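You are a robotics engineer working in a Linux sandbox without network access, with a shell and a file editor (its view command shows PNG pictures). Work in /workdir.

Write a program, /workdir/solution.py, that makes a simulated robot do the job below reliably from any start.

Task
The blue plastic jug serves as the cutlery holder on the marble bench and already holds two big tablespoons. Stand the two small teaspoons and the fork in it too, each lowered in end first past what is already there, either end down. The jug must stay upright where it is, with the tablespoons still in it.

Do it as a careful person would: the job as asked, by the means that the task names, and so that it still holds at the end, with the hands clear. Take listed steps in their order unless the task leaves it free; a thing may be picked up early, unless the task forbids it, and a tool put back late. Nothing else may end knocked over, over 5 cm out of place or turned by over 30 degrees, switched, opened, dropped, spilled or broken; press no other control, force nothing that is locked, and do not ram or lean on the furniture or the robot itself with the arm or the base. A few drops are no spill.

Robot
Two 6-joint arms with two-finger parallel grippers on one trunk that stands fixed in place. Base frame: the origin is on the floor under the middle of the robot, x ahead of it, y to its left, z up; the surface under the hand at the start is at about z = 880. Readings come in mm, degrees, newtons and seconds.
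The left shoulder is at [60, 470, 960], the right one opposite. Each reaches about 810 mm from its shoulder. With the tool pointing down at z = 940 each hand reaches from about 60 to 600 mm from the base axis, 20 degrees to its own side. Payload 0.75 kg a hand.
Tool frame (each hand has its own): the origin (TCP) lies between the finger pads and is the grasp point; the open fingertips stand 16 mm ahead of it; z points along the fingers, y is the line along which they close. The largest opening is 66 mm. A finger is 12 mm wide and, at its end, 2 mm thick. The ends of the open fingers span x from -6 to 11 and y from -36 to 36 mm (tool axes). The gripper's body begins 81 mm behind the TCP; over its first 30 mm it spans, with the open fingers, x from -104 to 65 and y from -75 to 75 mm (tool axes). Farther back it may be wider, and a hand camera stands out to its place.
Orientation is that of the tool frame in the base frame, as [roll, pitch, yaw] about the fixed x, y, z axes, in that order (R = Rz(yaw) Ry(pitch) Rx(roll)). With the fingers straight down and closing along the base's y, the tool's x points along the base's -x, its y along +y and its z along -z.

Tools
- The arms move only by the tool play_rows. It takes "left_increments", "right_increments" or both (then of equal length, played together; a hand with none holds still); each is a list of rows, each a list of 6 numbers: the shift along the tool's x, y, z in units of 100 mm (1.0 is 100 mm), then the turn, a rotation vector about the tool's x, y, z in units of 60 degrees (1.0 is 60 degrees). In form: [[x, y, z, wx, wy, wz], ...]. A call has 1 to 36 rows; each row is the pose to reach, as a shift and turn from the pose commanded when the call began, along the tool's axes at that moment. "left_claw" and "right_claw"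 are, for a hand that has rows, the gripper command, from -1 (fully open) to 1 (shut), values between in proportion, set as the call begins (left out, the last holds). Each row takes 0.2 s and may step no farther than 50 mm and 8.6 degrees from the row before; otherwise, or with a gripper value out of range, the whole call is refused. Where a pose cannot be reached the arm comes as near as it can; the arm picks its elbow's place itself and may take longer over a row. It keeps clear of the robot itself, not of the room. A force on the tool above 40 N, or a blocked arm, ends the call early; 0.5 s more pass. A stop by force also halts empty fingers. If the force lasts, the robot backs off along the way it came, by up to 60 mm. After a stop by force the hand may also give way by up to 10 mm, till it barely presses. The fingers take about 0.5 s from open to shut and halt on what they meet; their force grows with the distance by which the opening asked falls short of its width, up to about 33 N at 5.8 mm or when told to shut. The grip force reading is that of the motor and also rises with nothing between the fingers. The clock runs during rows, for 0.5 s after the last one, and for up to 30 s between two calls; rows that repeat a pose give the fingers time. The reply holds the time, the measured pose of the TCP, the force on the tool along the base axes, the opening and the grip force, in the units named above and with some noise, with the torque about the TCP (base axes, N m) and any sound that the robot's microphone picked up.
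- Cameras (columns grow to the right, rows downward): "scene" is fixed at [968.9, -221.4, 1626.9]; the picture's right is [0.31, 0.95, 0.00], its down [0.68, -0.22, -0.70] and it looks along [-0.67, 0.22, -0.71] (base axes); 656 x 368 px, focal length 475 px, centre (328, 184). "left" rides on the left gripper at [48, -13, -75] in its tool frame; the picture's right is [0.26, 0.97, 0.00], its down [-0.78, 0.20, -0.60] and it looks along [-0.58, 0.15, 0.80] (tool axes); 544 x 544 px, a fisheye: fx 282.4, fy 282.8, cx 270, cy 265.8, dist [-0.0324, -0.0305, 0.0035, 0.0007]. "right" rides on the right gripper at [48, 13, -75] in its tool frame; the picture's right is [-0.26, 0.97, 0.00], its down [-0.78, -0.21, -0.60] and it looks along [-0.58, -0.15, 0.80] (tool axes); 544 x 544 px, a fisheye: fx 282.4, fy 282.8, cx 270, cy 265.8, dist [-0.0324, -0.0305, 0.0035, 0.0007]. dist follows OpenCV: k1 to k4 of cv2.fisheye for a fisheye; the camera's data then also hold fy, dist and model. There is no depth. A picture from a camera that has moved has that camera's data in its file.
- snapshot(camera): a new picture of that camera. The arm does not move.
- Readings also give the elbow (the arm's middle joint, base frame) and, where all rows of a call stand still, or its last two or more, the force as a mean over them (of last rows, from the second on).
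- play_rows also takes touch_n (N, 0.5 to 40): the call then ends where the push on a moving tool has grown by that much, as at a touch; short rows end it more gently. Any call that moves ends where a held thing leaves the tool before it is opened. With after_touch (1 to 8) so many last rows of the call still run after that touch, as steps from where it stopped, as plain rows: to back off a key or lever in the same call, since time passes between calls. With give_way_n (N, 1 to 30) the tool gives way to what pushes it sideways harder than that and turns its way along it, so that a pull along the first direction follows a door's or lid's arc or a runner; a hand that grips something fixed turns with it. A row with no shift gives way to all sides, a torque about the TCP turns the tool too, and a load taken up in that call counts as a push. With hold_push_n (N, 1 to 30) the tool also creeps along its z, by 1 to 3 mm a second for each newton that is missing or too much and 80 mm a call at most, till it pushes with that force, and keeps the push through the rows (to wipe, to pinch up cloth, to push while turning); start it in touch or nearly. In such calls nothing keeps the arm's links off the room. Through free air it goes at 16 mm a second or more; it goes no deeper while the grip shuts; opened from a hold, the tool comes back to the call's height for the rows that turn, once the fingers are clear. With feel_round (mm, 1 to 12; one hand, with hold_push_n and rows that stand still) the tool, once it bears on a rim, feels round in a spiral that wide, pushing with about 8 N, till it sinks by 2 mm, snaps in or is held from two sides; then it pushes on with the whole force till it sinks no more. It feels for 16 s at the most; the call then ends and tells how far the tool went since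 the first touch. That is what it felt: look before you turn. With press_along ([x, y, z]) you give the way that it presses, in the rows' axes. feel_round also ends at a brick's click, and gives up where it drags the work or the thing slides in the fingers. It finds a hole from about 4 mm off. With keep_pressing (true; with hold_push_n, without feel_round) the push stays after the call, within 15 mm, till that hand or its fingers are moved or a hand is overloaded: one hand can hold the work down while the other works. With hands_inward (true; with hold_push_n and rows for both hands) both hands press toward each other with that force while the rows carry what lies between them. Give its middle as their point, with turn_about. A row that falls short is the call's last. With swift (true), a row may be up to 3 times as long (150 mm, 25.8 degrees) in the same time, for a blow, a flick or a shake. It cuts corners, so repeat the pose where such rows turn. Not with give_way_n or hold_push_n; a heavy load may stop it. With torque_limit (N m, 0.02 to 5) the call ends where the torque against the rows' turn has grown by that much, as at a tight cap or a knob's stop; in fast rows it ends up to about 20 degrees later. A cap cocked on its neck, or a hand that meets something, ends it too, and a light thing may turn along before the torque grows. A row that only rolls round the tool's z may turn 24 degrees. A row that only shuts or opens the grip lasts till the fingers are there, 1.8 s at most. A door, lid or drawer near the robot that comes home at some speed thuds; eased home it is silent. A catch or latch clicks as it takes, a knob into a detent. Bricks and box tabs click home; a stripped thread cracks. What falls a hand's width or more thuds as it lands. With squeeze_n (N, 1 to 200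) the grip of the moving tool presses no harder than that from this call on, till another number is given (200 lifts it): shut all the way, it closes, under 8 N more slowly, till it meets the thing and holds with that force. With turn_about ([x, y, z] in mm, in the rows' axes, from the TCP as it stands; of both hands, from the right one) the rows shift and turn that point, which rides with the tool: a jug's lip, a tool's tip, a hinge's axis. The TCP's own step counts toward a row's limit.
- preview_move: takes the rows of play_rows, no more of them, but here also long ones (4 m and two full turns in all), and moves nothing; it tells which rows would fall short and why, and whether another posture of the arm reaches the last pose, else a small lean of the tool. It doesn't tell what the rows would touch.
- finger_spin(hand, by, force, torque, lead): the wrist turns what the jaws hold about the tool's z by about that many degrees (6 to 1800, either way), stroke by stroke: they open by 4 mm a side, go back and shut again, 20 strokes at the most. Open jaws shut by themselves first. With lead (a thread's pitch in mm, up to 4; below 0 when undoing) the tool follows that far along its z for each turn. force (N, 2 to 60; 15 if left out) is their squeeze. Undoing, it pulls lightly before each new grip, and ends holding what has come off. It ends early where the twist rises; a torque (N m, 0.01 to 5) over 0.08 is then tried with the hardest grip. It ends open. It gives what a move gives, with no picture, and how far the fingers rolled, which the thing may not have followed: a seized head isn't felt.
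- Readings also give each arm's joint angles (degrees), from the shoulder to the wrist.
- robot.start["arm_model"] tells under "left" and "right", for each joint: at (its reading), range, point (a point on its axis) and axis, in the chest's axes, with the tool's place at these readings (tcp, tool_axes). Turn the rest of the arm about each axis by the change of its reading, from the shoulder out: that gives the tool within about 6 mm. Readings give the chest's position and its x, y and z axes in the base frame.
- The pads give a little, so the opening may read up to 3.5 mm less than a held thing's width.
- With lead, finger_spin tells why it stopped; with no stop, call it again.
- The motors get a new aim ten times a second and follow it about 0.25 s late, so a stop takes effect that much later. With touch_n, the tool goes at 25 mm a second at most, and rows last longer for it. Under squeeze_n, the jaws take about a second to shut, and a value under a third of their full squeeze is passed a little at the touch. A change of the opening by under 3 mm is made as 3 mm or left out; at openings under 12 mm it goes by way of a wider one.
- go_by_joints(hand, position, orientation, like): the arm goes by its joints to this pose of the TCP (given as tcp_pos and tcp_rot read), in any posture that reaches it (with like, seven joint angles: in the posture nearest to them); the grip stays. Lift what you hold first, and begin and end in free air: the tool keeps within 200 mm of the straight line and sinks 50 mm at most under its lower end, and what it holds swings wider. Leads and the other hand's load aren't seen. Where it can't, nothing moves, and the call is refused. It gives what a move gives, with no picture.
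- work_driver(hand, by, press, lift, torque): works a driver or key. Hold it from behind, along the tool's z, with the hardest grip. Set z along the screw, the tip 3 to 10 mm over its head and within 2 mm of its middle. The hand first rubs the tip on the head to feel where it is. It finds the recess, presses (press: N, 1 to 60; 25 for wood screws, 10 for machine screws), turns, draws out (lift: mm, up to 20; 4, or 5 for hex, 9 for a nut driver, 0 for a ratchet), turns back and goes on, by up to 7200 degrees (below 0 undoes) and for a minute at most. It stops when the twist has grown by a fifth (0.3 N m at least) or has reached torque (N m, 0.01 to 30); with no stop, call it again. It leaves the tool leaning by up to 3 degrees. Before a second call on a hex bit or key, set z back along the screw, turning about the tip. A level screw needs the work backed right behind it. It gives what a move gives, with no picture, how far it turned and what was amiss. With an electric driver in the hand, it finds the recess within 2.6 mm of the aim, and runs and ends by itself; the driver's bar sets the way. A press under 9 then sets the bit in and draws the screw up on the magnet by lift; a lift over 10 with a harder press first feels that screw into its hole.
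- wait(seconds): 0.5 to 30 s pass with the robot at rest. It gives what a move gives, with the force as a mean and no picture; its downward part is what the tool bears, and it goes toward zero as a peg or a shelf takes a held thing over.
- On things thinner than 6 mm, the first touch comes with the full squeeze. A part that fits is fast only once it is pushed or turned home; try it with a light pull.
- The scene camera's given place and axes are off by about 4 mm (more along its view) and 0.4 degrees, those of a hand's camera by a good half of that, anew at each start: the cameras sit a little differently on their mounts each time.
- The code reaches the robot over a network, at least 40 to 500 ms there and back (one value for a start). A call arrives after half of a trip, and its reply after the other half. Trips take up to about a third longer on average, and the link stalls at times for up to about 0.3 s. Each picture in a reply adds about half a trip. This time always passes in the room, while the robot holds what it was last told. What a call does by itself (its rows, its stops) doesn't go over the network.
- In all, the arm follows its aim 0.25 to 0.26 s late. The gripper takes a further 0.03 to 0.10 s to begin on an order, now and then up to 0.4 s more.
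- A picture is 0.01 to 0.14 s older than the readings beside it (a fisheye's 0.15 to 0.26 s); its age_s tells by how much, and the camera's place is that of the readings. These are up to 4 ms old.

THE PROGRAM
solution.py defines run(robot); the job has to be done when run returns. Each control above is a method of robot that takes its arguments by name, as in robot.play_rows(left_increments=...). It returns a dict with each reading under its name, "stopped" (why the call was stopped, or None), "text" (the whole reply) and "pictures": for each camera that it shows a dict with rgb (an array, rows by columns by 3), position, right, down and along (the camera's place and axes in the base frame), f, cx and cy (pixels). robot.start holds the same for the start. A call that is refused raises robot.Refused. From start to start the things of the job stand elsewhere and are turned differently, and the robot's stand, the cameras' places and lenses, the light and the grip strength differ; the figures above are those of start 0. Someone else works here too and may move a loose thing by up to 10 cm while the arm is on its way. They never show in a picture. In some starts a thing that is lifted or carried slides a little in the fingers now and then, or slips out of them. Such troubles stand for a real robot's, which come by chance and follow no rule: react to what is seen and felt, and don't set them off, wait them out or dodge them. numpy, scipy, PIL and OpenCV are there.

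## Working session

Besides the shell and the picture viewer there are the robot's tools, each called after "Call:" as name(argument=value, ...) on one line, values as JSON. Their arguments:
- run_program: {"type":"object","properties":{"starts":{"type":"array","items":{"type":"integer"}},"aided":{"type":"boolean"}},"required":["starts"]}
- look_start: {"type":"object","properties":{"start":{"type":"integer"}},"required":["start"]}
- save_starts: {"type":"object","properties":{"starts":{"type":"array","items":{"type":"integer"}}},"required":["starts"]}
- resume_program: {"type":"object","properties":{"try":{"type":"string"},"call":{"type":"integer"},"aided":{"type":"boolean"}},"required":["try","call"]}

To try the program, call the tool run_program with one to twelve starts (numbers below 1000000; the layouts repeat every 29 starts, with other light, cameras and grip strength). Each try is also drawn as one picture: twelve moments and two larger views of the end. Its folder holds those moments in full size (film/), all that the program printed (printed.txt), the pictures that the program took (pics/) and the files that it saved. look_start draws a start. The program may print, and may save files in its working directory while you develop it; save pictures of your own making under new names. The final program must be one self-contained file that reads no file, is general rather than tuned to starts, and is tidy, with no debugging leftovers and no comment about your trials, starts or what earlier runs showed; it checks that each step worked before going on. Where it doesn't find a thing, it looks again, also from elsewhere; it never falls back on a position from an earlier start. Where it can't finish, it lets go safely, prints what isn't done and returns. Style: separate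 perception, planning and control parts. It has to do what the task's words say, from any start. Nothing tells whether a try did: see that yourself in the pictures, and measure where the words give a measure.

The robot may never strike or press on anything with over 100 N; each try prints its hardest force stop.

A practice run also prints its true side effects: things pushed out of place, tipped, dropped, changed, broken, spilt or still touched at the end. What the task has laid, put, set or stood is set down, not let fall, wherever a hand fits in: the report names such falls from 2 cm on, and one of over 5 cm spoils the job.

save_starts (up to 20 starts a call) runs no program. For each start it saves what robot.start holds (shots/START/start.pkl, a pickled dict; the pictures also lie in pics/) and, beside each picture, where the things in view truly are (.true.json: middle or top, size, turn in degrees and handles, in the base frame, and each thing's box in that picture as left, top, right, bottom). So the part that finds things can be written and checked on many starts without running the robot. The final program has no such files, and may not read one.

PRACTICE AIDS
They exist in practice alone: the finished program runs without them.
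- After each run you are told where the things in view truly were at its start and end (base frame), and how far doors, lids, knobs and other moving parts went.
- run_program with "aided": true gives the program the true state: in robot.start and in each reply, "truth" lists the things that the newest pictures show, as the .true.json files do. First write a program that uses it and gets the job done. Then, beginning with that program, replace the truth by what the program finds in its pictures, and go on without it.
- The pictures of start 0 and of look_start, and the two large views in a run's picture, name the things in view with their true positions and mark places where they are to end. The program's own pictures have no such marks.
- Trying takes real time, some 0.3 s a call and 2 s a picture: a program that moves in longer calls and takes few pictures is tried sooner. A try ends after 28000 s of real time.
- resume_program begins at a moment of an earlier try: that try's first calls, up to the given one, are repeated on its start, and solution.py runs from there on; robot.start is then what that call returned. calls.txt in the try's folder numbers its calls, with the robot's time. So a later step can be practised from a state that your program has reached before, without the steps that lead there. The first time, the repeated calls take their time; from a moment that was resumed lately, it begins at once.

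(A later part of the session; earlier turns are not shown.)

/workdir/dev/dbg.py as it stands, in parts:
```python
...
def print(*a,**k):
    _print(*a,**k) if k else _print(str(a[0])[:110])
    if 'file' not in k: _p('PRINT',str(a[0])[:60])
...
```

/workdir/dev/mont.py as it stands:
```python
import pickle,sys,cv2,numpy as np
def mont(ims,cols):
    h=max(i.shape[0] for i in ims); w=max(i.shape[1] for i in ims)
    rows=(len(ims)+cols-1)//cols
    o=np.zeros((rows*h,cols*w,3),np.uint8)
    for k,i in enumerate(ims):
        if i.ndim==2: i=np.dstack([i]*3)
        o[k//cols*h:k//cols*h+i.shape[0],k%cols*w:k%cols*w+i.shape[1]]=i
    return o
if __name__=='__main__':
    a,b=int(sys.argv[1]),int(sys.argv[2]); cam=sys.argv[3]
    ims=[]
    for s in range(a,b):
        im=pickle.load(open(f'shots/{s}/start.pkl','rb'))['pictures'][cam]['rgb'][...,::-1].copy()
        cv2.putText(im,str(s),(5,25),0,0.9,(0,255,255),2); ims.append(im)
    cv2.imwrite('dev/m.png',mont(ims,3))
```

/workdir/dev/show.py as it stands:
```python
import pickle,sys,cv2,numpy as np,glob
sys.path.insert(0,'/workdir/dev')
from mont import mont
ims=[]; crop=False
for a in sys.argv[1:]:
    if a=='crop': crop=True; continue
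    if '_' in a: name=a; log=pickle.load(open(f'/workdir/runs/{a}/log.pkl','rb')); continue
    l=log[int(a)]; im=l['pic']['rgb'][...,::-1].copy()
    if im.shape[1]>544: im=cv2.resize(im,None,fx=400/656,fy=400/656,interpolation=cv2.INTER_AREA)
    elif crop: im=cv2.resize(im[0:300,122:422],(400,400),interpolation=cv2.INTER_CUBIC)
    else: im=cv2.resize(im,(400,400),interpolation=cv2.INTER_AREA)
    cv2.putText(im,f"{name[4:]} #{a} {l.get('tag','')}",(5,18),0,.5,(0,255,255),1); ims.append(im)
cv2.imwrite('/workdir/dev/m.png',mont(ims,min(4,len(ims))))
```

View /workdir/dev/m.png

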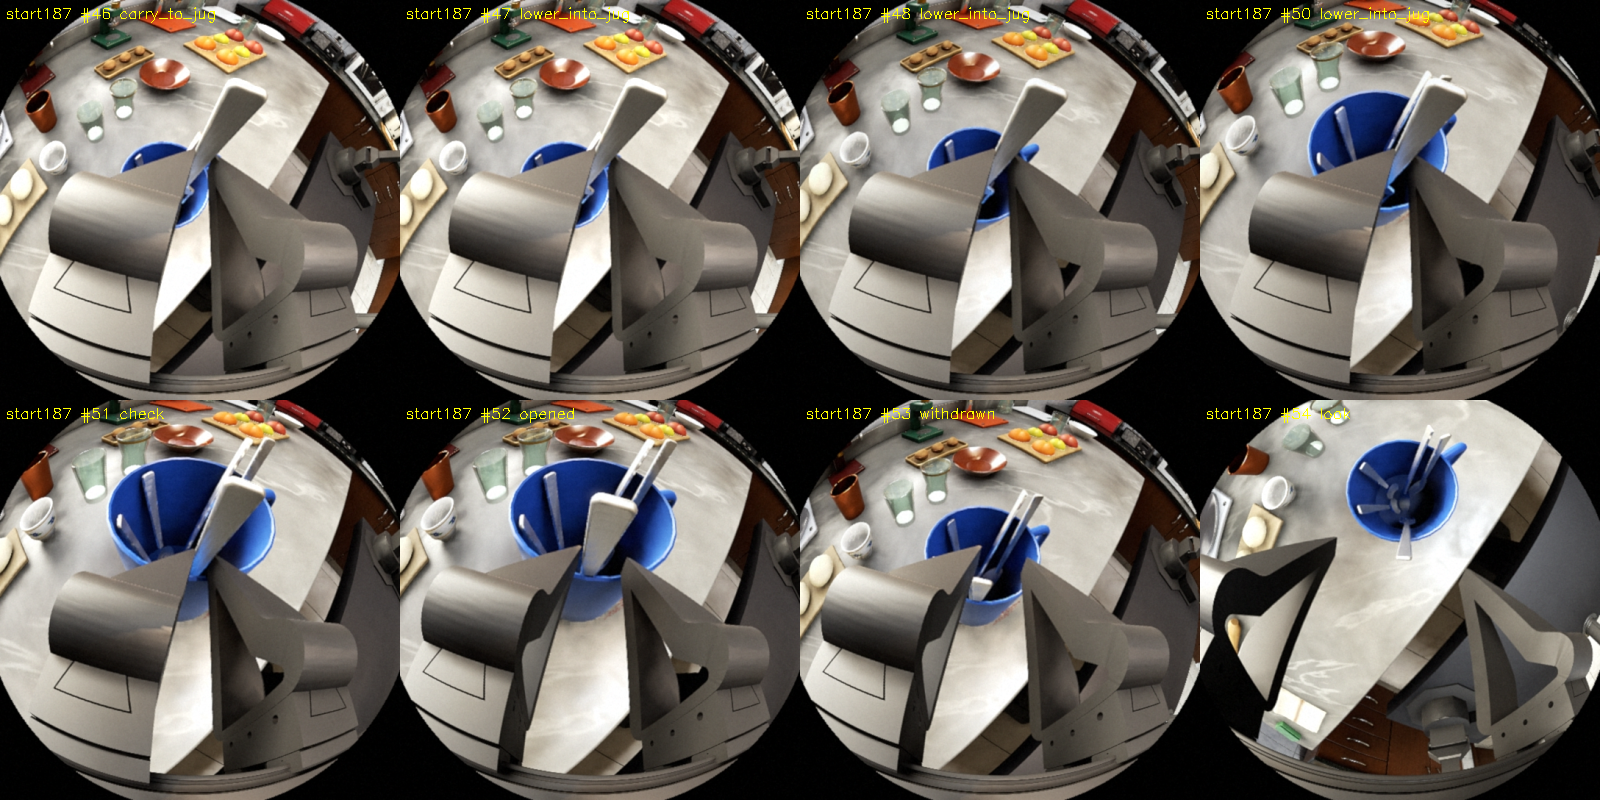

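Call:
run_program(starts=[174,175,185,197,100,101,107], aided=true)

```text
start 174: the program ran to its end; ended at 383 s after 257 calls; force stops 0; side effects: none; picture: runs/045_start174/film.png
truly, at the start (base frame, mm): teaspoon middle [385.0, 223.0, 883.0], turned -17.0 degrees; teaspoon middle [501.0, 239.0, 883.0], turned -164.0 degrees; fork middle [479.0, -293.0, 884.0], turned -13.0 degrees; measuring jug middle [530.0, 74.0, 945.0], turned -88.0 degrees; tablespoon middle [533.0, 58.0, 971.0], turned -98.0 degrees; tablespoon middle [542.0, 72.0, 964.0], turned -167.0 degrees; coffee cup middle [680.0, 180.0, 906.0], turned 90.0 degrees; arak glass middle [680.0, 80.0, 921.0], turned 90.0 degrees; dough ball middle [670.0, 325.0, 909.0], turned 90.0 degrees; tea glass middle [680.0, 0.0, 924.0], turned 90.0 degrees
truly, at the end (base frame, mm): teaspoon middle [564.0, 94.0, 945.0], turned 72.0 degrees; jug top [529.0, 100.0, 884.0], turned -88.0 degrees; teaspoon middle [522.0, 109.0, 928.0], turned 122.0 degrees; fork middle [516.0, 142.0, 978.0], turned 22.0 degrees; pomegranate half middle [623.0, -515.0, 916.0], turned 90.0 degrees; lemon half middle [623.0, -420.0, 911.0], turned 90.0 degrees; orange half middle [623.0, -325.0, 915.0], turned 90.0 degrees
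truly, parts that move: dough press ram slides from 0 (shut) to 86 (open) mm: -0 at the start, -0 to -0 on the way, -0 at the end
A teaspoon stands in the jug.
A teaspoon stands in the jug.
A fork stands in the jug.
All three are in the jug.

start 175: the program ran to its end; ended at 354 s after 244 calls; force stops 0; side effects: none; picture: runs/045_start175/film.png
truly, at the start (base frame, mm): teaspoon middle [385.0, 326.0, 883.0], turned -170.0 degrees; teaspoon middle [495.0, 314.0, 883.0], turned -18.0 degrees; fork middle [448.0, -110.0, 884.0], turned -108.0 degrees; tablespoon middle [474.0, 43.0, 971.0], turned -146.0 degrees; measuring jug middle [484.0, 56.0, 945.0], turned -137.0 degrees; tablespoon middle [490.0, 46.0, 964.0], turned 145.0 degrees; tea glass middle [631.0, 0.0, 924.0], turned 90.0 degrees; coffee cup middle [631.0, 180.0, 906.0], turned 90.0 degrees; arak glass middle [631.0, 80.0, 921.0], turned 90.0 degrees; dough ball middle [720.0, 325.0, 909.0], turned 90.0 degrees; dough ball middle [720.0, 400.0, 909.0], turned 90.0 degrees; clay dish middle [651.0, -138.0, 899.0], turned 90.0 degrees; dough board middle [720.0, 400.0, 886.0], turned -90.0 degrees; dough ball middle [720.0, 475.0, 909.0], turned 90.0 degrees
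truly, at the end (base frame, mm): teaspoon middle [505.0, 46.0, 942.0], turned 33.0 degrees; jug top [503.0, 79.0, 884.0], turned -132.0 degrees; teaspoon middle [515.0, 106.0, 941.0], turned 105.0 degrees; fork middle [493.0, 124.0, 979.0], turned 14.0 degrees
truly, parts that move: left bowl cupboard door turns from 0 (shut) to 100 (open) degrees: 0 at the start, 0 to 0 on the way, 0 at the end
A teaspoon stands in the jug.
A teaspoon stands in the jug.
A fork stands in the jug.
All three are in the jug.

start 185: the program ran to its end; ended at 484 s after 329 calls; force stops 0; side effects: none; picture: runs/045_start185/film.png
truly, at the start (base frame, mm): teaspoon middle [312.0, 170.0, 883.0], turned -1.0 degrees; teaspoon middle [526.0, 313.0, 883.0], turned 49.0 degrees; fork middle [524.0, -221.0, 884.0], turned -1.0 degrees; measuring jug middle [445.0, 59.0, 945.0], turned -118.0 degrees; tablespoon middle [440.0, 43.0, 971.0], turned -128.0 degrees; tablespoon middle [455.0, 50.0, 964.0], turned 163.0 degrees; coffee cup middle [610.0, 180.0, 906.0], turned 90.0 degrees; arak glass middle [610.0, 80.0, 921.0], turned 90.0 degrees; tea glass middle [610.0, 0.0, 924.0], turned 90.0 degrees; dough ball middle [670.0, 325.0, 909.0], turned 90.0 degrees; clay dish middle [630.0, -138.0, 899.0], turned 90.0 degrees; dough ball middle [670.0, 400.0, 909.0], turned 90.0 degrees; dough board middle [670.0, 400.0, 886.0], turned -90.0 degrees; dough ball middle [670.0, 475.0, 909.0], turned 90.0 degrees
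truly, at the end (base frame, mm): jug top [457.0, 82.0, 884.0], turned -117.0 degrees; teaspoon middle [472.0, 116.0, 945.0], turned 123.0 degrees; fork middle [429.0, 120.0, 979.0], turned 29.0 degrees; pomegranate half middle [623.0, -515.0, 916.0], turned 90.0 degrees; lemon half middle [623.0, -420.0, 911.0], turned 90.0 degrees; dough cloth middle [418.0, 792.0, 883.0], its own corners [[328.0, 871.0, 881.0], [328.0, 864.0, 883.0], [333.0, 865.0, 884.0], [339.0, 868.0, 886.0]], 27% lying open
truly, parts that move: left bowl cupboard door turns from 0 (shut) to 100 (open) degrees: 0 at the start, 0 to 0 on the way, 0 at the end
A teaspoon stands in the jug.
A teaspoon stands in the jug.
A fork stands in the jug.
All three are in the jug.

start 197: the program ran to its end; ended at 435 s after 313 calls; force stops 0; side effects: none; picture: runs/045_start197/film.png
truly, at the start (base frame, mm): teaspoon middle [393.0, 289.0, 883.0], turned -9.0 degrees; teaspoon middle [462.0, 163.0, 883.0], turned 90.0 degrees; fork middle [543.0, -182.0, 884.0], turned 22.0 degrees; tablespoon middle [428.0, 26.0, 964.0], turned 39.0 degrees; measuring jug middle [440.0, 29.0, 945.0], turned 117.0 degrees; tablespoon middle [430.0, 42.0, 971.0], turned 108.0 degrees; coffee cup middle [690.0, 159.0, 906.0], turned 90.0 degrees; dough ball middle [720.0, 275.0, 909.0], turned 90.0 degrees; dough ball middle [720.0, 350.0, 909.0], turned 90.0 degrees; arak glass middle [690.0, 59.0, 921.0], turned 90.0 degrees; tea glass middle [690.0, -21.0, 924.0], turned 90.0 degrees
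truly, at the end (base frame, mm): teaspoon middle [447.0, -32.0, 945.0], turned 28.0 degrees; jug top [450.0, 4.0, 884.0], turned 114.0 degrees; teaspoon middle [482.0, -9.0, 945.0], turned 69.0 degrees; fork middle [484.0, 32.0, 979.0], turned 129.0 degrees
truly, parts that move: left bowl cupboard door turns from 0 (shut) to 100 (open) degrees: 0 at the start, 0 to 0 on the way, 0 at the end
A teaspoon stands in the jug.
A teaspoon stands in the jug.
A fork stands in the jug.
All three are in the jug.

start 100: the program ran to its end; ended at 452 s after 238 calls; force stops 0; side effects: none; picture: runs/045_start100/film.png
truly, at the start (base frame, mm): teaspoon middle [319.0, 316.0, 883.0], turned -16.0 degrees; teaspoon middle [374.0, 206.0, 883.0], turned -100.0 degrees; fork middle [384.0, -261.0, 884.0], turned -67.0 degrees; measuring jug middle [433.0, 73.0, 945.0], turned -105.0 degrees; tablespoon middle [444.0, 67.0, 964.0], turned 177.0 degrees; tablespoon middle [432.0, 57.0, 971.0], turned -114.0 degrees; coffee cup middle [640.0, 183.0, 906.0], turned 90.0 degrees; arak glass middle [640.0, 83.0, 921.0], turned 90.0 degrees; dough ball middle [670.0, 275.0, 909.0], turned 90.0 degrees; dough ball middle [670.0, 350.0, 909.0], turned 90.0 degrees; tea glass middle [640.0, 3.0, 924.0], turned 90.0 degrees; dough board middle [670.0, 350.0, 886.0], turned -90.0 degrees; dough ball middle [670.0, 425.0, 909.0], turned 90.0 degrees; clay dish middle [660.0, -135.0, 899.0], turned 90.0 degrees
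truly, at the end (base frame, mm): teaspoon middle [436.0, 92.0, 927.0], turned 103.0 degrees; jug top [439.0, 99.0, 884.0], turned -104.0 degrees; teaspoon middle [427.0, 121.0, 940.0], turned 121.0 degrees; fork middle [408.0, 94.0, 969.0], turned 128.0 degrees; dough cloth middle [419.0, 742.0, 883.0], its own corners [[328.0, 821.0, 881.0], [328.0, 814.0, 883.0], [333.0, 814.0, 884.0], [339.0, 818.0, 886.0]], 27% lying open; lemon half middle [623.0, -470.0, 911.0], turned 90.0 degrees; pomegranate half middle [623.0, -565.0, 916.0], turned 90.0 degrees; garlic clove middle [601.0, 597.0, 886.0], turned 154.0 degrees; orange half middle [623.0, -375.0, 915.0], turned 90.0 degrees
truly, parts that move: left bowl cupboard door turns from 0 (shut) to 100 (open) degrees: 0 at the start, 0 to 0 on the way, 0 at the end
A teaspoon stands in the jug.
A teaspoon stands in the jug.
A fork stands in the jug.
All three are in the jug.

start 101: the program ran to its end; ended at 390 s after 268 calls; force stops 0; side effects: none; picture: runs/045_start101/film.png
truly, at the start (base frame, mm): teaspoon middle [417.0, 223.0, 883.0], turned -29.0 degrees; teaspoon middle [514.0, 193.0, 883.0], turned 161.0 degrees; fork middle [451.0, -264.0, 884.0], turned 162.0 degrees; tablespoon middle [408.0, -36.0, 971.0], turned 171.0 degrees; tablespoon middle [422.0, -44.0, 964.0], turned 102.0 degrees; measuring jug middle [424.0, -32.0, 945.0], turned -179.0 degrees; coffee cup middle [632.0, 130.0, 906.0], turned 90.0 degrees; dough ball middle [620.0, 275.0, 909.0], turned 90.0 degrees; tea glass middle [632.0, -50.0, 924.0], turned 90.0 degrees; arak glass middle [632.0, 30.0, 921.0], turned 90.0 degrees; dough ball middle [620.0, 350.0, 909.0], turned 90.0 degrees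; dough board middle [620.0, 350.0, 886.0], turned -90.0 degrees; clay dish middle [652.0, -188.0, 899.0], turned 90.0 degrees; dough ball middle [620.0, 425.0, 909.0], turned 90.0 degrees; orange half middle [573.0, -375.0, 915.0], turned 90.0 degrees; coffee bean beaker middle [720.0, 149.0, 923.0], turned -90.0 degrees
truly, at the end (base frame, mm): teaspoon middle [485.0, -33.0, 945.0], turned 66.0 degrees; jug top [449.0, -32.0, 884.0], turned -179.0 degrees; teaspoon middle [458.0, 4.0, 945.0], turned 163.0 degrees; fork middle [465.0, -75.0, 978.0], turned -159.0 degrees; lemon half middle [573.0, -470.0, 911.0], turned 90.0 degrees; orange half middle [573.0, -375.0, 915.0], turned 90.0 degrees; pomegranate half middle [573.0, -565.0, 916.0], turned 90.0 degrees; dough cloth middle [369.0, 742.0, 883.0], its own corners [[278.0, 821.0, 881.0], [278.0, 814.0, 883.0], [283.0, 814.0, 884.0], [289.0, 818.0, 886.0]], 27% lying open; garlic clove middle [551.0, 597.0, 886.0], turned 154.0 degrees; garlic clove middle [552.0, 648.0, 886.0], turned 122.0 degrees; dough ball middle [620.0, 425.0, 909.0], turned 90.0 degrees; fruit board middle [620.0, -470.0, 888.0], turned -90.0 degrees; dough ball middle [620.0, 350.0, 909.0], turned 90.0 degrees; garlic clove middle [549.0, 692.0, 886.0], turned 89.0 degrees; wooden pestle middle [623.0, 606.0, 899.0], turned -166.0 degrees
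A teaspoon stands in the jug.
A teaspoon stands in the jug.
A fork stands in the jug.
All three are in the jug.

start 107: the program ran to its end; ended at 349 s after 246 calls; force stops 0; side effects: none; picture: runs/045_start107/film.png
truly, at the start (base frame, mm): teaspoon middle [294.0, 424.0, 883.0], turned 153.0 degrees; jug top [391.0, 79.0, 884.0], turned 15.0 degrees; teaspoon middle [311.0, 231.0, 883.0], turned -118.0 degrees; fork middle [321.0, -65.0, 884.0], turned 77.0 degrees; pomegranate half middle [573.0, -465.0, 916.0], turned 90.0 degrees; lemon half middle [573.0, -370.0, 911.0], turned 90.0 degrees; fruit board middle [620.0, -370.0, 888.0], turned -90.0 degrees; orange half middle [573.0, -275.0, 915.0], turned 90.0 degrees; pomegranate half middle [667.0, -465.0, 916.0], turned 90.0 degrees; lemon half middle [667.0, -370.0, 911.0], turned 90.0 degrees; drinking glass middle [690.0, -584.0, 933.0], turned 90.0 degrees; orange half middle [667.0, -275.0, 915.0], turned 90.0 degrees; top table linen drawer middle [583.0, -586.0, 754.0], slid to 0.0 (shut 0.0, open 580.0); soup bowl middle [620.0, -720.0, 911.0], turned 90.0 degrees; dough ball middle [620.0, 450.0, 909.0], turned 90.0 degrees; dough ball middle [620.0, 525.0, 909.0], turned 90.0 degrees
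truly, at the end (base frame, mm): teaspoon middle [414.0, 72.0, 941.0], turned 18.0 degrees; jug top [388.0, 79.0, 884.0], turned 16.0 degrees; teaspoon middle [362.0, 57.0, 945.0], turned -34.0 degrees; fork middle [347.0, 100.0, 979.0], turned 61.0 degrees; pomegranate half middle [573.0, -465.0, 916.0], turned 90.0 degrees; lemon half middle [573.0, -370.0, 911.0], turned 90.0 degrees; dough ball middle [620.0, 525.0, 909.0], turned 90.0 degrees; dough ball middle [620.0, 375.0, 909.0], turned 90.0 degrees; orange half middle [573.0, -275.0, 915.0], turned 90.0 degrees; dough board middle [620.0, 450.0, 886.0], turned -90.0 degrees; garlic clove middle [551.0, 697.0, 886.0], turned 154.0 degrees; fruit board middle [620.0, -370.0, 888.0], turned -90.0 degrees; coffee cup middle [564.0, 230.0, 906.0], turned 90.0 degrees
truly, parts that move: top table linen drawer slides from 0 (shut) to 580 (open) mm: 0 at the start, 0 to 0 on the way, 0 at the end
A teaspoon stands in the jug.
A teaspoon stands in the jug.
A fork stands in the jug.
All three are in the jug.
```

```bash
cd /workdir; python3 dev/t_lean.py 045; python3 dev/t_tb.py 045; grep -n "" runs/045_start100/trace.txt | grep "held\|pivot\|tabs\|placed\|touch_down\|steps\|plan_move" | cut -c1-190
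```

```text
045_start100 t r21+8 s0>0 p0 dt-1 z0  -> t(r16 s79 z932)
     t r18+0D s60>60 p2 dt-2 z9 c(r33 s61) -> t(r3 s180 z927) t(r34 s63 z945)
     f r26+0B s190>201 p0 dt18 z7 c(r32 s187) -> t(r8 s247 z927) t(r25 s119 z940) f(r31 s189 z969)
045_start101 t r21+6D s0>0 p6 dt5 z137 c(r25 s256) -> t(r36 s358 z945)
     t r21+4 s70>70 p2 dt1 z0 c(r35 s75) -> t(r36 s358 z945) t(r37 s76 z945)
     f r26+0B s290>290 p0 dt0 z8 c(r43 s286) -> t(r36 s358 z945) t(r37 s76 z945) f(r46 s290 z978)
045_start107 t r18+0D s220>220 p0 dt3 z5  -> t(r35 s219 z945)
     t r21+8 s290>290 p6 dt1 z0  -> t(r37 s286 z945) t(r35 s219 z945)
     f r26+0B s150>150 p0 dt-1 z2  -> t(r27 s345 z941) t(r34 s220 z945) f(r46 s153 z979)
045_start174 t r21+8 s40>40 p5 dt-1 z5 c(r33 s38) -> t(r10 s119 z928)
     t r21+8 s350>350 p9 dt-2 z0 c(r32 s349) -> t(r36 s350 z945) t(r11 s128 z928)
     f r26+0B s110>110 p0 dt-1 z3  -> t(r36 s350 z945) t(r11 s128 z928) f(r44 s107 z978)
045_start175 t r21+8 s0>0 p0 dt3 z1 c(r35 s7) -> t(r38 s7 z946)
     t r21+8 s300>300 p2 dt3 z0 c(r36 s306) -> t(r39 s305 z946) t(r38 s7 z946)
     f r26+0B s100>100 p0 dt-1 z1 c(r41 s100) -> t(r33 s273 z942) t(r30 s66 z941) f(r46 s103 z979)
045_start185 t r21+6D s60>60 p0 dt1 z-1 c(r36 s63) -> t(r37 s66 z945)
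     t r21+8 s340>340 p2 dt0 z0 c(r33 s340) -> t(r37 s338 z945) t(r37 s66 z945)
     f r26+0B s140>129 p0 dt-0 z1  -> t(r37 s338 z945) t(r37 s66 z945) f(r47 s126 z979)
045_start197 t r21+6D s270>270 p7 dt-3 z17  -> t(r36 s265 z945)
     t r21+4 s340>340 p5 dt-4 z0 c(r35 s338) -> t(r36 s265 z945) t(r35 s338 z945)
     f r26+0 s40>40 p0 dt-1 z141 c(r17 s3) -> t(r36 s265 z945) t(r35 s338 z945) f(r44 s39 z979)
045 100 L13 r21 s 100 c 5.5 m 7 | r18 s 160 c 9.2 m 2 | r26 s -59 c10.0 m 4 | tot 8
045 101 L14 r21 s 174 c13.0 m 2 | r21 s-116 c 5.9 m 6 | r26 s 104 c 3.1 m 7 | tot 7
045 107 L20 r18 s-158 c 7.2 m 0 | r21 s -88 c 4.0 m 0 | r26 s 132 c 2.2 m 5 | tot 5
045 174 L 0 r21 s 124 c10.6 m 4 | r21 s  74 c17.0 m 9 | r26 s-166 c 2.4 m 0 | tot 7
045 175 L 1 r21 s 133 c 6.3 m 4 | r21 s  73 c10.0 m 2 | r26 s-127 c 1.7 m 1 | tot 5
045 185 L11 r21 s 175 c 7.9 m 2 | r21 s  95 c 4.5 m 3 | r26 s-116 c 2.4 m 0 | tot 5
045 197 L23 r21 s 149 c11.2 m 3 | r21 s-141 c13.6 m 1 | r26 s -81 c 3.5 m 0 | tot 4
7:[   28] plan_move left c9.3 from65 lean0 spin0 roll0 t(410,460,45)0.00 
10:[   59] touch_down err [1.3 1.5 2.1] from [ 0.4  0.6 14.7]
11:[   59]   steps 2.4 1.6 2.5 2.5 1.3 1.9 0.4 -0.0 -0.0 | F 7 8 8 7 7 8 8 16 24 15
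13:[   64]    held #5 w 6.4 model [321.5 322.7 923.1] true-model [-2.5 -8.7  0.9] dyaw3 dtilt-2 [920.0, 927.0] jug []
14:[   88] touch_down err [ 1.1 -1.  -0.1] from [ 0.3 -0.8 13.8]
15:[   88]   steps 2.4 2.4 1.5 2.3 3.2 0.9 0.5 0.5 0.1 0.1 | F 6 7 6 7 7 7 8 10 12 17 9
18:[   98] plan_move left c5.6 from19 lean48.0 spin0.0 roll0.0  
21:[  134] touch_down err [ 0.3 -1.3 -3.1] from [ 0.6 -0.3 16. ]
22:[  134]   steps 2.5 1.7 1.8 2.2 2.7 1.9 2.6 1.7 1.7 0.1 0.1 0.1 | F 7 8 7 7 7 7 6 7 7 8 9 17 9
24:[  139]    held #9 w 9.9 model [408.3 447.4 934.9] true-model [-3.3  1.6 -4.9] dyaw1 dtilt-2 [925.0, 935.0] jug []
26:[  158]    held #11 w 9.9 model [ 474.7  118.1 1087.4] true-model [-2.7 -2.1 -1.4] dyaw2 dtilt0 [1022.0, 1149.0] jug []
27:[  158] find_pivot #12 0 
32:[  191] touch_down err [ 4.5 -2.8  4.7] from [ 5.8 -0.8 26.4]
33:[  191]   steps 3.0 1.9 0.9 2.3 1.9 1.3 2.6 2.2 2.1 2.2 1.0 0.1 0.2 -0.0 | F 8 6 6 7 8 6 7 6 7 7 7 10 10 11 2
34:[  192]    held #17 w 9.9 model [480.9  95.7 948.4] true-model [-4.9 -3.7 -2.4] dyaw2 dtilt-1 [884.0, 1008.0] jug []
36:[  195] placed [21.  0.  4.] side 0.0 swing [-11.1 -11.6   0. ] fs0 c5.5 drift8
38:[  195]    tabs opened #18 [('jug', [439, 97, 884]), ('tab', [437, 68, 964]), ('tab', [428, 58, 971])]
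39:[  200]    tabs withdrawn #19 [('jug', [439, 97, 884]), ('tab', [437, 68, 964]), ('tab', [428, 58, 971])]
46:[  205] placed [21.  0.  4.] side 133.5 swing [-11.1 -11.6   0. ] fs0 c5.5 drift8
50:[  209] plan_move left c9.5 from19 lean48.0 spin0.0 roll0.0  
53:[  253] touch_down err [ 2.9 -0.8 -3.5] from [ 0.1  0.5 14.6]
54:[  253]   steps 2.6 2.2 0.8 2.0 2.0 2.2 2.3 2.2 0.3 1.4 0.1 -0.1 0.1 | F 6 7 7 7 7 7 7 6 6 6 8 13 14 7
56:[  258]    held #24 w 9.6 model [376.3 203.6 932.4] true-model [-5.3  0.4 -1.4] dyaw2 dtilt-4 [927.0, 935.0] jug [439.0, 97.0]
58:[  274]    held #26 w 9.6 model [ 456.3  141.1 1094.3] true-model [-3.3 -2.1  0.7] dyaw3 dtilt-2 [1033.0, 1157.0] jug []
59:[  274] find_pivot #27 2 
64:[  305] touch_down err [-0.8 -1.1  5.3] from [-0.4 -1.1 23.4]
65:[  305]   steps 1.9 2.7 1.9 0.1 0.4 1.5 2.8 2.4 3.0 0.1 1.3 | F 7 6 5 5 7 6 6 6 5 6 4 5
66:[  307]    held #32 w 9.3 model [458.8 129.1 950.7] true-model [-3.8 -3.1  4.3] dyaw2 dtilt-2 [893.0, 1017.0] jug [439.0, 97.0]
68:[  310] placed [ 9.  15.6 14. ] side 60.0 swing [-11.  -11.6   0. ] fs60 c9.2 drift0D
70:[  310]    tabs opened #33 [('jug', [439, 98, 884]), ('tab', [437, 72, 964]), ('tab', [428, 59, 971])]
71:[  314]    tabs withdrawn #34 [('jug', [439, 99, 884]), ('tab', [437, 72, 964]), ('tab', [428, 60, 970])]
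81:[  332] plan_move right c10.0 from50 lean48.0 spin0.0 roll0.0  
84:[  365] touch_down err [0.5 4.2 1.2] from [-0.9  2.5 13.4]
85:[  365]   steps 1.6 1.2 2.8 2.3 1.8 1.9 0.1 0.1 0.4 | F 3 4 4 4 3 4 6 8 11 1
87:[  370]    held #39 w 8.6 model [ 384.  -277.1  921.9] true-model [-0.   9.1  4.1] dyaw4 dtilt-7 [922.0, 929.0] jug [439.0, 99.0]
89:[  385]    held #41 w 8.6 model [ 388.4   68.4 1104.6] true-model [-2.4  3.6  0.4] dyaw4 dtilt1 [1015.0, 1196.0] jug [439.0, 99.0]
90:[  385] find_pivot #42 0 
95:[  421] touch_down err [-0.8 -0.2  1.9] from [ 2.3 -0.3 23.6]
96:[  421]   steps 2.1 -0.0 4.0 0.3 1.3 1.8 1.0 2.3 1.2 0.2 1.8 2.1 0.8 -0.1 2.3 0.6 | F 5 4 4 5 3 5 5 5 4 3 5 4 4 4 3 4 3
97:[  423]    held #47 w 8.6 model [398.   83.3 974.9] true-model [ 9.  11.7  3.1] dyaw4 dtilt18 [891.0, 1066.0] jug [439.0, 99.0]
99:[  426] placed [-25.6  -4.5   4. ] side 201.18066151763836 swing [13.2 -9.   0. ] fs190 c10.0 drift0B
101:[  426]    tabs opened #48 [('jug', [439, 99, 884]), ('tab', [428, 60, 970]), ('tab', [436, 68, 966])]
102:[  430]    tabs withdrawn #49 [('jug', [439, 99, 884]), ('tab', [428, 60, 970]), ('tab', [436, 68, 966])]
```

```bash
cd /workdir; for s in 175 107; do grep -n "" runs/045_start$s/trace.txt | grep "held\|tabs\|placed\|touch_down\|steps\|  rim" | tail -11 | cut -c1-170; done; N=$(grep -o "tabs opened #[0-9]*" runs/045_start175/trace.txt | tail -1 | grep -o "[0-9]*$"); M=$(grep -o "tabs opened #[0-9]*" runs/045_start107/trace.txt | tail -1 | grep -o "[0-9]*$"); python3 dev/show.py crop 045_start175 $((N-2)) $((N-1)) $N $((N+1)) 045_start107 $((M-2)) $((M-1)) $M $((M+1))
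```

```text
90:[  307]    held #44 w 8.1 model [ 499.3  119.4 1121.6] true-model [ 0.7 -2.4  8.4] dyaw-1 dtilt1 [1034.0, 1226.0] jug [502.0, 73.0]
92:[  307]   rim #46 [ 501.6   77.8 1006.9] [ 1.1 -1.3  0. ] 23/47
93:[  310]   rim #47 [ 504.1   73.9 1010.9] [-0.4 -2.2  0. ] 35/66
94:[  312]   rim #48 [ 505.4   74.1 1010.6] [-0.3 -2.6  0.1] 40/74
95:[  314]   rim #49 [ 506.7   74.2 1010.5] [-0.2 -3.1  0.1] 40/79
96:[  337] touch_down err [-0.7 -1.5 -6.3] from [ 0.5 -0.4 28.3]
97:[  337]   steps 4.1 0.4 1.7 2.5 2.2 2.8 2.6 1.2 0.8 2.1 2.7 2.2 1.0 2.9 1.3 2.1 1.4 0.5 0.1 -0.0 | F 5 4 6 7 5 6 5 5 5 6 6 5 6 6 4 6 4 6 9 10 5
98:[  338]    held #50 w 8.1 model [495.7 112.4 974.6] true-model [0.3 1.6 5.4] dyaw-1 dtilt-1 [885.0, 1076.0] jug [503.0, 74.0]
100:[  340] placed [-4.5 25.6  4. ] side 100.0 swing [0. 0. 0.] fs100 c1.7 drift0B
102:[  340]    tabs opened #51 [('tab', [489, 51, 966]), ('tab', [475, 46, 973])]
103:[  343]    tabs withdrawn #52 [('jug', [503, 79, 884]), ('tab', [492, 54, 963]), ('tab', [479, 46, 970])]
87:[  303]    held #41 w 8.2 model [ 364.5   96.6 1132.8] true-model [-3.5 -0.6  5.2] dyaw2 dtilt0 [1042.0, 1234.0] jug []
89:[  303]   rim #43 [ 396.2   80.8 1009.3] [-1.5  0.  -0. ] 17/36
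90:[  305]   rim #44 [ 392.    77.3 1006.2] [-2.2  1.5  0. ] 33/61
91:[  307]   rim #45 [ 390.9   75.1 1006.6] [-3.   1.8  0. ] 40/72
92:[  309]   rim #46 [ 390.7   74.3 1006.6] [-3.3  1.9  0. ] 45/81
93:[  328] touch_down err [ 0.5 -1.9 -3.1] from [ 0.3 -1.2 26.1]
94:[  328]   steps 1.6 1.7 2.6 1.8 2.4 1.6 1.8 2.3 1.5 1.3 2.8 1.9 2.8 1.7 1.3 0.1 -0.0 -0.0 | F 8 7 7 6 7 6 7 7 6 6 7 5 6 7 6 7 7 10 4
95:[  329]    held #47 w 8.1 model [357.7  95.9 974.5] true-model [-4.7  1.1  6.5] dyaw2 dtilt-1 [886.0, 1076.0] jug []
97:[  331] placed [-22.5  13.    4. ] side 150.0 swing [0. 0. 0.] fs150 c2.2 drift0B
99:[  331]    tabs opened #48 [('jug', [389, 80, 884]), ('tab', [411, 96, 963]), ('tab', [427, 90, 970])]
100:[  334]    tabs withdrawn #49 [('jug', [388, 79, 884]), ('tab', [411, 94, 963]), ('tab', [427, 90, 970])]
```

View /workdir/dev/m.png

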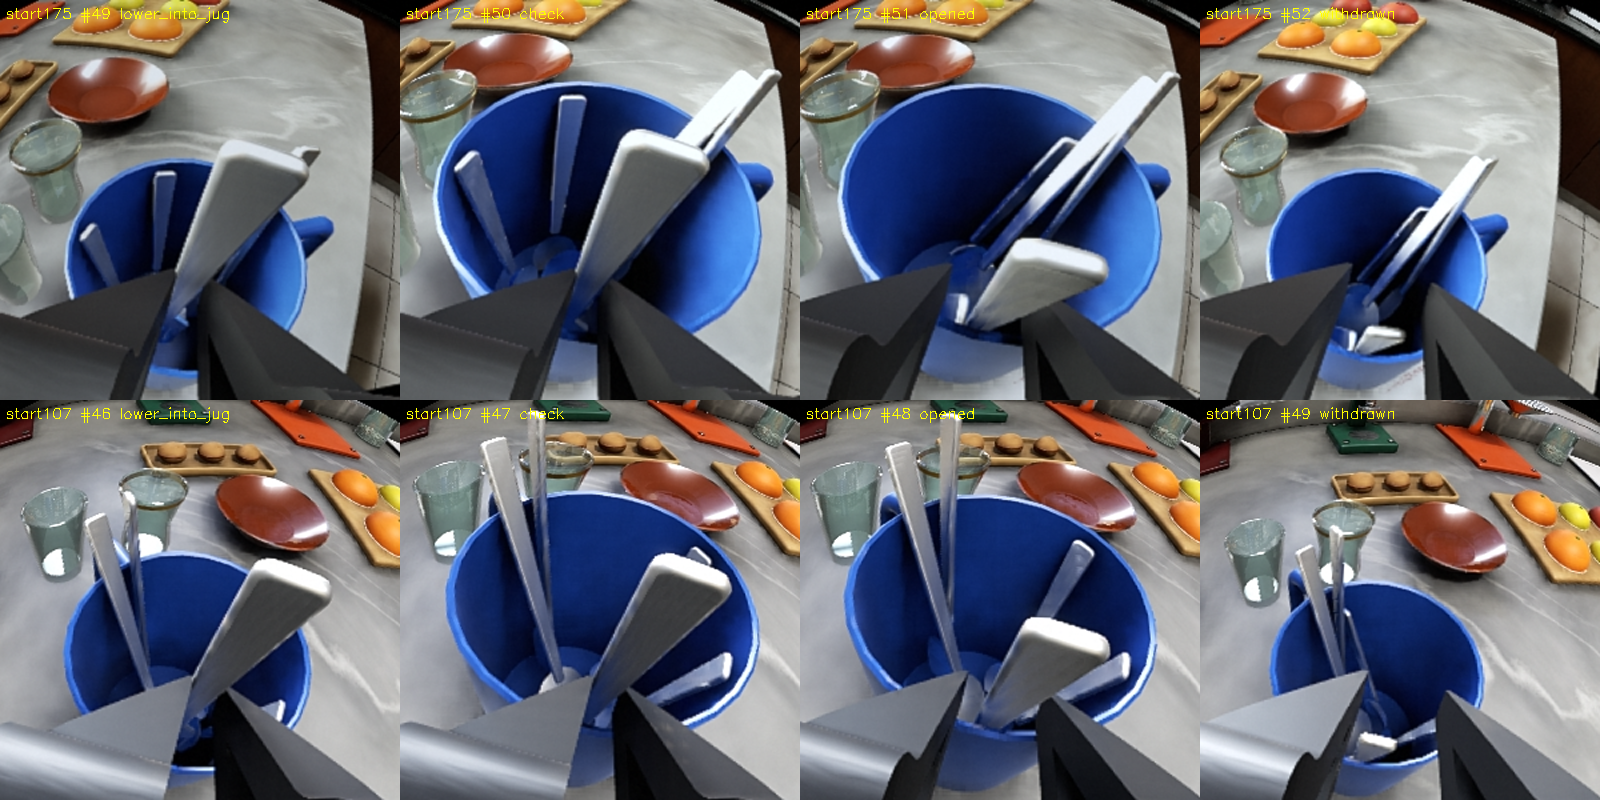

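```bash
cd /workdir; grep -n "" runs/045_start174/trace.txt | sed -n 13,30p | grep "held\|tabs\|placed\|touch_down\|steps\|  rim\|grip" | cut -c1-170; grep -n "" runs/045_start100/trace.txt | sed -n 28,36p | grep "  rim\|grip" | cut -c1-170; N=$(grep -o "tabs opened #[0-9]*" runs/045_start174/trace.txt | head -1 | grep -o "[0-9]*$"); python3 dev/show.py crop 045_start174 $((N-1)) $N $((N+1)) $((N+2)) 045_start100 17 18 19 20
```

```text
13:[   57]    held #5 w 9.7 model [508.6 241.4 936.4] true-model [ 1.4 -1.4  1.6] dyaw1 dtilt-2 [933.0, 943.0] jug []
15:[   69]    held #7 w 9.3 model [ 551.9  126.6 1111.5] true-model [1.1 2.4 2.5] dyaw3 dtilt3 [1052.0, 1177.0] jug []
17:[   70]   rim #9 [ 536.5   99.8 1000.8] [-1.  -0.4 -0. ] 12/21
18:[   72]   rim #10 [ 530.8  100.  1004.1] [-1.7  1.2  0. ] 13/18
19:[   74]   rim #11 [ 527.3  100.8 1002.1] [-1.1  2.6 -0. ] 20/37
20:[   76]   rim #12 [ 526.1  100.9 1005. ] [-1.3  3.5 -0.1] 30/50
21:[   93] touch_down err [ 0.8 -1.3  1.7] from [ 3.7  2.8 22.5]
22:[   93]   steps 1.0 2.8 0.2 1.0 1.2 3.0 1.4 3.1 2.4 -0.0 2.9 0.4 1.3 0.3 -0.1 -0.1 | F 5 6 6 5 4 5 4 4 4 4 5 5 4 6 7 5 -1
23:[   94]    held #13 w 9.1 model [556.5 118.6 946.1] true-model [-1.5  0.4  5.9] dyaw3 dtilt-1 [889.0, 1015.0] jug [529.0, 99.0]
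24:[   96] grip left 22.0 -> 22.2 F0.0 at [545.9 119.9 994.9] [-13.6, 13.4, -3.4] q[  44.   37.   54.  -26.   70. -116.] 
25:[   96] placed [16.1 13.5  4. ] side 40.0 swing [ -9.9 -12.6   0. ] fs40 c10.6 drift8
27:[   96]    tabs opened #14 [('jug', [529, 99, 884]), ('tab', [545, 75, 965]), ('tab', [532, 59, 971])]
28:[   99]    tabs withdrawn #15 [('jug', [529, 99, 884]), ('tab', [544, 75, 965]), ('tab', [532, 59, 971])]
28:[  158]   rim #13 [449.7 101.3 995.9] [-0.3 -0.8  0. ] 13/23
29:[  162]   rim #14 [443.  100.7 999.5] [-1.3  1.5 -0.1] 8/19
30:[  166]   rim #15 [ 438.5  101.5 1005.9] [-1.7  3.9 -0.2] 11/28
31:[  168]   rim #16 [ 439.6   99.1 1007.6] [-2.5  3.8 -0.2] 30/45
35:[  195] grip left 22.0 -> 21.8 F0.1 at [470.9  93.9 996.9] [-3.6, 3.8, 1.4] q[  53.   26.   73.  -34.   63. -117.] 
```

View /workdir/dev/m.png

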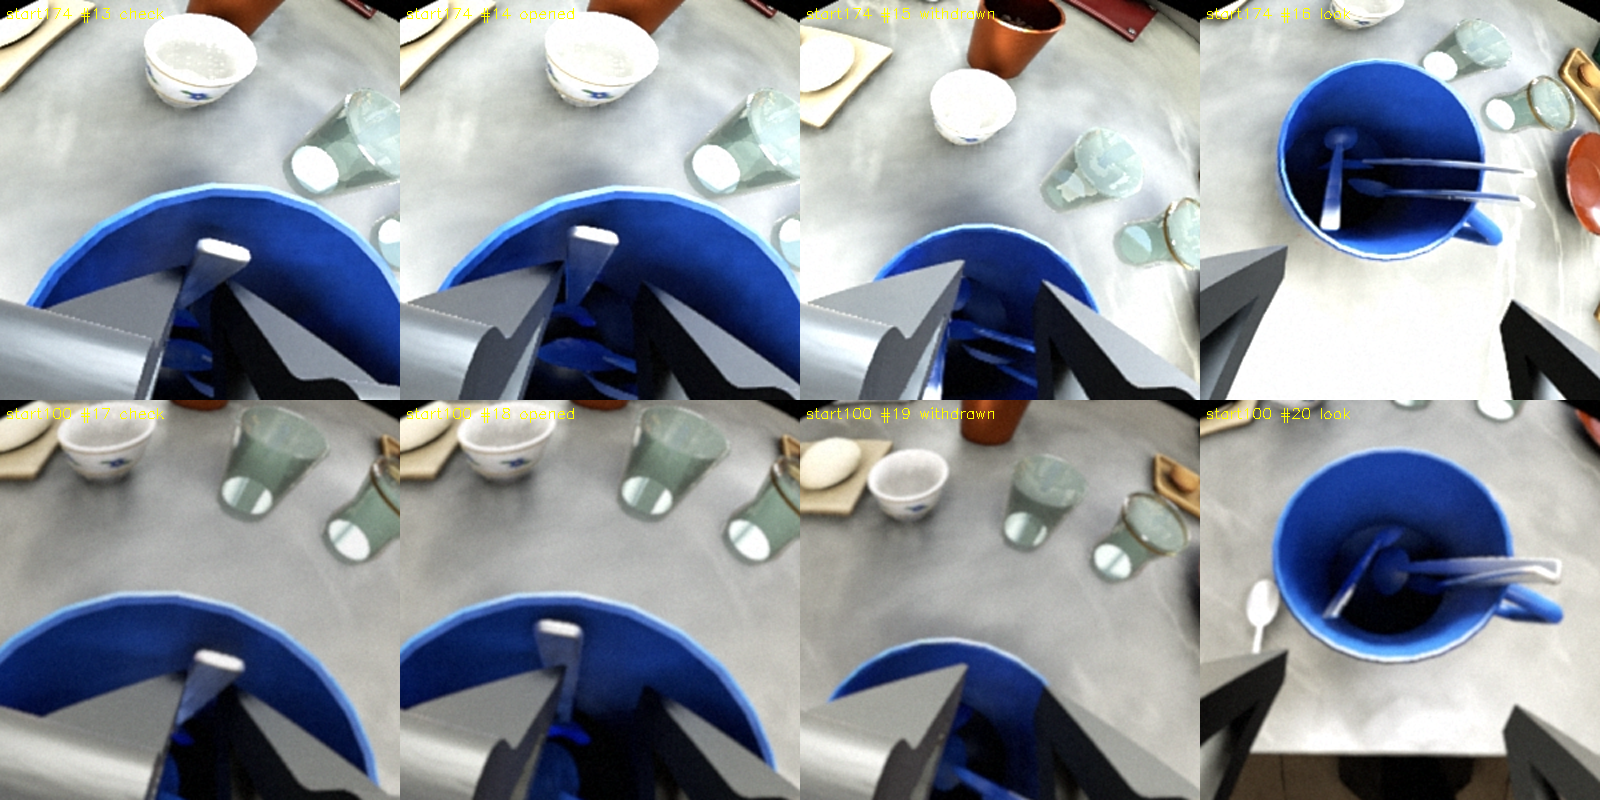

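```bash
cd /workdir; cat > dev/t_yaw.py <<'EOF'
import sys,glob,pickle,numpy as np
w=lambda a:(a+180)%360-180
for d in sorted(sum((glob.glob(f'/workdir/runs/{a}_*') for a in sys.argv[1:]),[])):
    try: log=pickle.load(open(d+'/log.pkl','rb'))
    except: continue
    S=[]
    for i,l in enumerate(log):
        T=[t for t in l['truth'] or [] if t['name']=='tablespoon']
        if len(T)==2: S.append((i,l['tag'],sorted(T,key=lambda t:-t['centre'][2])))
    if not S: continue
    f=lambda T:np.array([[t['yaw'],t['tilt']] for t in T])
    a=f(S[0][2]); out=[]; last=np.zeros((2,2))
    for i,tag,T in S:
        dd=w(f(T)-a)
        if np.abs(dd-last).max()>3: out.append(f'#{i}{tag[:2]}({dd[0,0]:.0f},{dd[1,0]:.0f})'); last=dd
    n=int(d.split('start')[1]); print(d[14:17],n,f'L{n%29}',' '.join(out),'END',dd[:,0].round().astype(int),'tilt',dd[:,1].round().astype(int))
EOF
python3 dev/t_yaw.py 036 037 038 040 041 042 043 044 045
```

```text
036 114 L27 #51ch(0,-31) END [  0 -31] tilt [ 0 -6]
036 116 L0 #13ch(0,-13) #14lo(24,-68) #28ch(34,-98) #29lo(34,-95) #51lo(47,-83) END [ 47 -83] tilt [ -6 -15]
037 116 L0 #13ch(0,-20) #14op(19,-18) #28ch(19,-52) END [ 18 -51] tilt [ -5 -13]
037 120 L4 #17ch(0,-17) #18ch(8,-18) #19op(25,-18) #35ch(25,-13) #36op(28,-5) END [28 -5] tilt [-5 -2]
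037 125 L9 #17ch(0,-20) #36ch(1,-32) #51ch(1,-24) #52op(20,-42) END [ 21 -42] tilt [ -5 -13]
037 127 L11 #17ch(0,-36) #18op(7,-63) #19wi(11,-62) #54ch(12,-50) END [ 12 -51] tilt [ -2 -16]
037 130 L14 #13ch(1,2) #32ch(1,8) #33op(23,3) END [23  3] tilt [-5  3]
037 131 L15 #41ch(0,-12) #57ch(0,-47) END [  0 -47] tilt [  0 -12]
037 139 L23 #57op(9,-1) END [ 9 -1] tilt [-5  0]
037 141 L25 #17ch(0,-35) #18ch(7,-42) #19op(12,-42) #34op(25,-55) #52ch(25,-27) #53op(30,-32) END [ 32 -31] tilt [-5 -9]
037 145 L0 #13ch(1,-61) #48op(19,-58) END [ 19 -58] tilt [ -5 -16]
037 146 L1 #17ch(10,-30) #18op(14,-30) END [ 15 -30] tilt [ 0 -6]
038 131 L15 #46ch(0,-7) #65ch(4,-1) #66op(19,7) END [19  7] tilt [-5  3]
038 174 L0 #13ch(16,-31) #14op(20,-32) #33wi(20,-36) #51ch(12,-56) END [ 12 -58] tilt [-5 -9]
038 175 L1 #16op(1,-6) #30ch(17,-69) #45ch(17,-53) END [ 16 -50] tilt [ -6 -10]
038 185 L11 #17ch(0,-12) #36ch(1,-18) #37op(3,-9) END [ 3 -7] tilt [-5  0]
038 189 L15 #17ch(0,5) #18op(23,4) END [23  3] tilt [-5  0]
038 197 L23 #40op(1,1) #59op(-6,-1) END [-6  0] tilt [-5  0]
040 175 L1 #18ch(8,-5) #19op(15,-5) #33ch(18,-37) END [ 18 -36] tilt [-17  -2]
041 176 L2 #13ch(0,-7) #51op(23,2) END [23  2] tilt [-5  0]
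042 174 L0 #14ch(14,-28) #54ch(12,-38) #55op(13,-46) END [ 13 -46] tilt [ -5 -10]
042 175 L1 #16op(16,2) #49ch(36,3) END [36  3] tilt [-10   2]
042 178 L4 #17ch(0,-15) #18op(4,-11) #40ch(6,-34) #63op(11,-54) END [ 11 -54] tilt [ -5 -15]
042 185 L11 #17ch(0,-8) #37op(7,4) END [7 5] tilt [-5  2]
042 187 L13 #17ch(0,-24) #32ch(0,-28) #51ch(3,-33) END [  3 -33] tilt [-2 -7]
042 188 L14  END [1 0] tilt [0 1]
042 197 L23 #18op(5,-3) #36op(10,10) END [10  9] tilt [-5  1]
042 199 L25 #26ch(4,-3) #39ch(4,1) END [4 0] tilt [-2  0]
043 174 L0 #13ch(0,-23) #14op(6,-21) END [  6 -21] tilt [-2 -4]
044 187 L13 #17ch(1,-53) #32ch(1,-40) END [  1 -40] tilt [ -1 -11]
045 100 L13 #17ch(12,2) #19wi(13,-2) #32ch(13,-22) #33op(11,-60) #47ch(11,-51) END [ 11 -50] tilt [ -5 -10]
045 101 L14 #13op(-5,1) #32ch(-3,1) #52ch(-2,-3) END [-2 -3] tilt [-4  1]
045 107 L20 #48op(9,4) END [8 3] tilt [-5  1]
045 174 L0 #13ch(21,-70) END [ 22 -70] tilt [ -5 -17]
045 175 L1 #19ch(3,-16) #20op(7,-16) #50ch(26,1) #52wi(31,8) END [31  8] tilt [-5  2]
045 185 L11 #18op(13,5) END [13  4] tilt [-5  2]
045 197 L23 #18op(12,-1) END [11 -1] tilt [-5  1]
```

```bash
cd /workdir; python3 dev/t_tb.py 036 037 038 040 | sed 's/ r[0-9]* s *-\?[0-9]* c *[0-9.]*//g'; grep -l "side eff" -r runs/*/*.txt | head -3; python3 - <<'EOF'
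import pickle
for r in('042_start187','038_start175','040_start175','045_start174','042_start174','037_start145'):
    log=pickle.load(open(f'/workdir/runs/{r}/log.pkl','rb'))
    S=[[t for t in l['truth'] or [] if t['name']=='tablespoon'] for l in log]; S=[sorted(s,key=lambda t:-t['centre'][2]) for s in S if len(s)==2]
    if r=='042_start187': print(S[0][0])
    print(r,*[f"{a['centre']}>{b['centre']} y{a['yaw']:.0f}>{b['yaw']:.0f} t{a['tilt']}>{b['tilt']}".replace('.0','') for a,b in zip(S[0],S[-1])],sep=' | ')
EOF
```

```text
036 114 L27 m 0 | m 0 | m 5 | tot 5
036 116 L 0 m 4 | m24 | m43 | tot 52
037 116 L 0 m 2 | m 4 | m 1 | tot 5
037 120 L 4 m 2 | m 2 | m 0 | tot 2
037 125 L 9 m 6 | m 1 | m 4 | tot 3
037 127 L11 m 4 | m 1 | m 3 | tot 2
037 130 L14 m 3 | m 0 | tot 3
037 131 L15 m 1 | m 4 | tot 4
037 139 L23 m 0 | m 0 | m 6 | tot 6
037 141 L25 m 3 | m 0 | m 5 | tot 5
037 145 L 0 m 4 | m 1 | m 2 | tot 4
037 146 L 1 m 5 | m 0 | m 0 | tot 5
038 131 L15 m 1 | m 4 | m 3 | tot 4
038 174 L 0 m 4 | m 3 | tot 6
038 175 L 1 m 0 | m16 | m 2 | tot 15
038 185 L11 m 3 | m 5 | m 0 | tot 5
038 189 L15 m 2 | m 0 | m 1 | tot 2
038 197 L23 m 0 | - m 0 | m 7 | m 4 | tot 10
040 175 L 1 m 1 | m22 | m 1 | tot 22
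{'name': 'tablespoon', 'centre': [432.0, 57.0, 971.0], 'size': [39.0, 176.0, 7.0], 'yaw': -114.0, 'tilt': 95, 'foot_top_z': [880.0, 1061.0]}
042_start187 | [432, 57, 971]>[430, 57, 971] y-114>-111 t95>93 | [444, 67, 964]>[432, 76, 962] y177>144 t117>110
038_start175 | [474, 43, 971]>[469, 52, 970] y-146>-130 t95>89 | [490, 46, 964]>[480, 62, 963] y145>95 t117>107
040_start175 | [474, 43, 971]>[464, 63, 970] y-146>-128 t95>78 | [490, 46, 964]>[479, 55, 964] y145>109 t117>115
045_start174 | [533, 58, 971]>[532, 59, 971] y-98>-76 t95>90 | [542, 72, 964]>[535, 73, 965] y-167>123 t117>100
042_start174 | [533, 58, 971]>[531, 63, 971] y-98>-85 t95>90 | [542, 72, 964]>[536, 80, 963] y-167>147 t117>107
037_start145 | [533, 58, 971]>[532, 60, 971] y-98>-79 t95>90 | [542, 72, 964]>[539, 75, 965] y-167>135 t117>101
```

```bash
cd /workdir; python3 dev/show.py crop 045_start100 39 42 43 44 45 46 47 48
```

```text
(no output)
```

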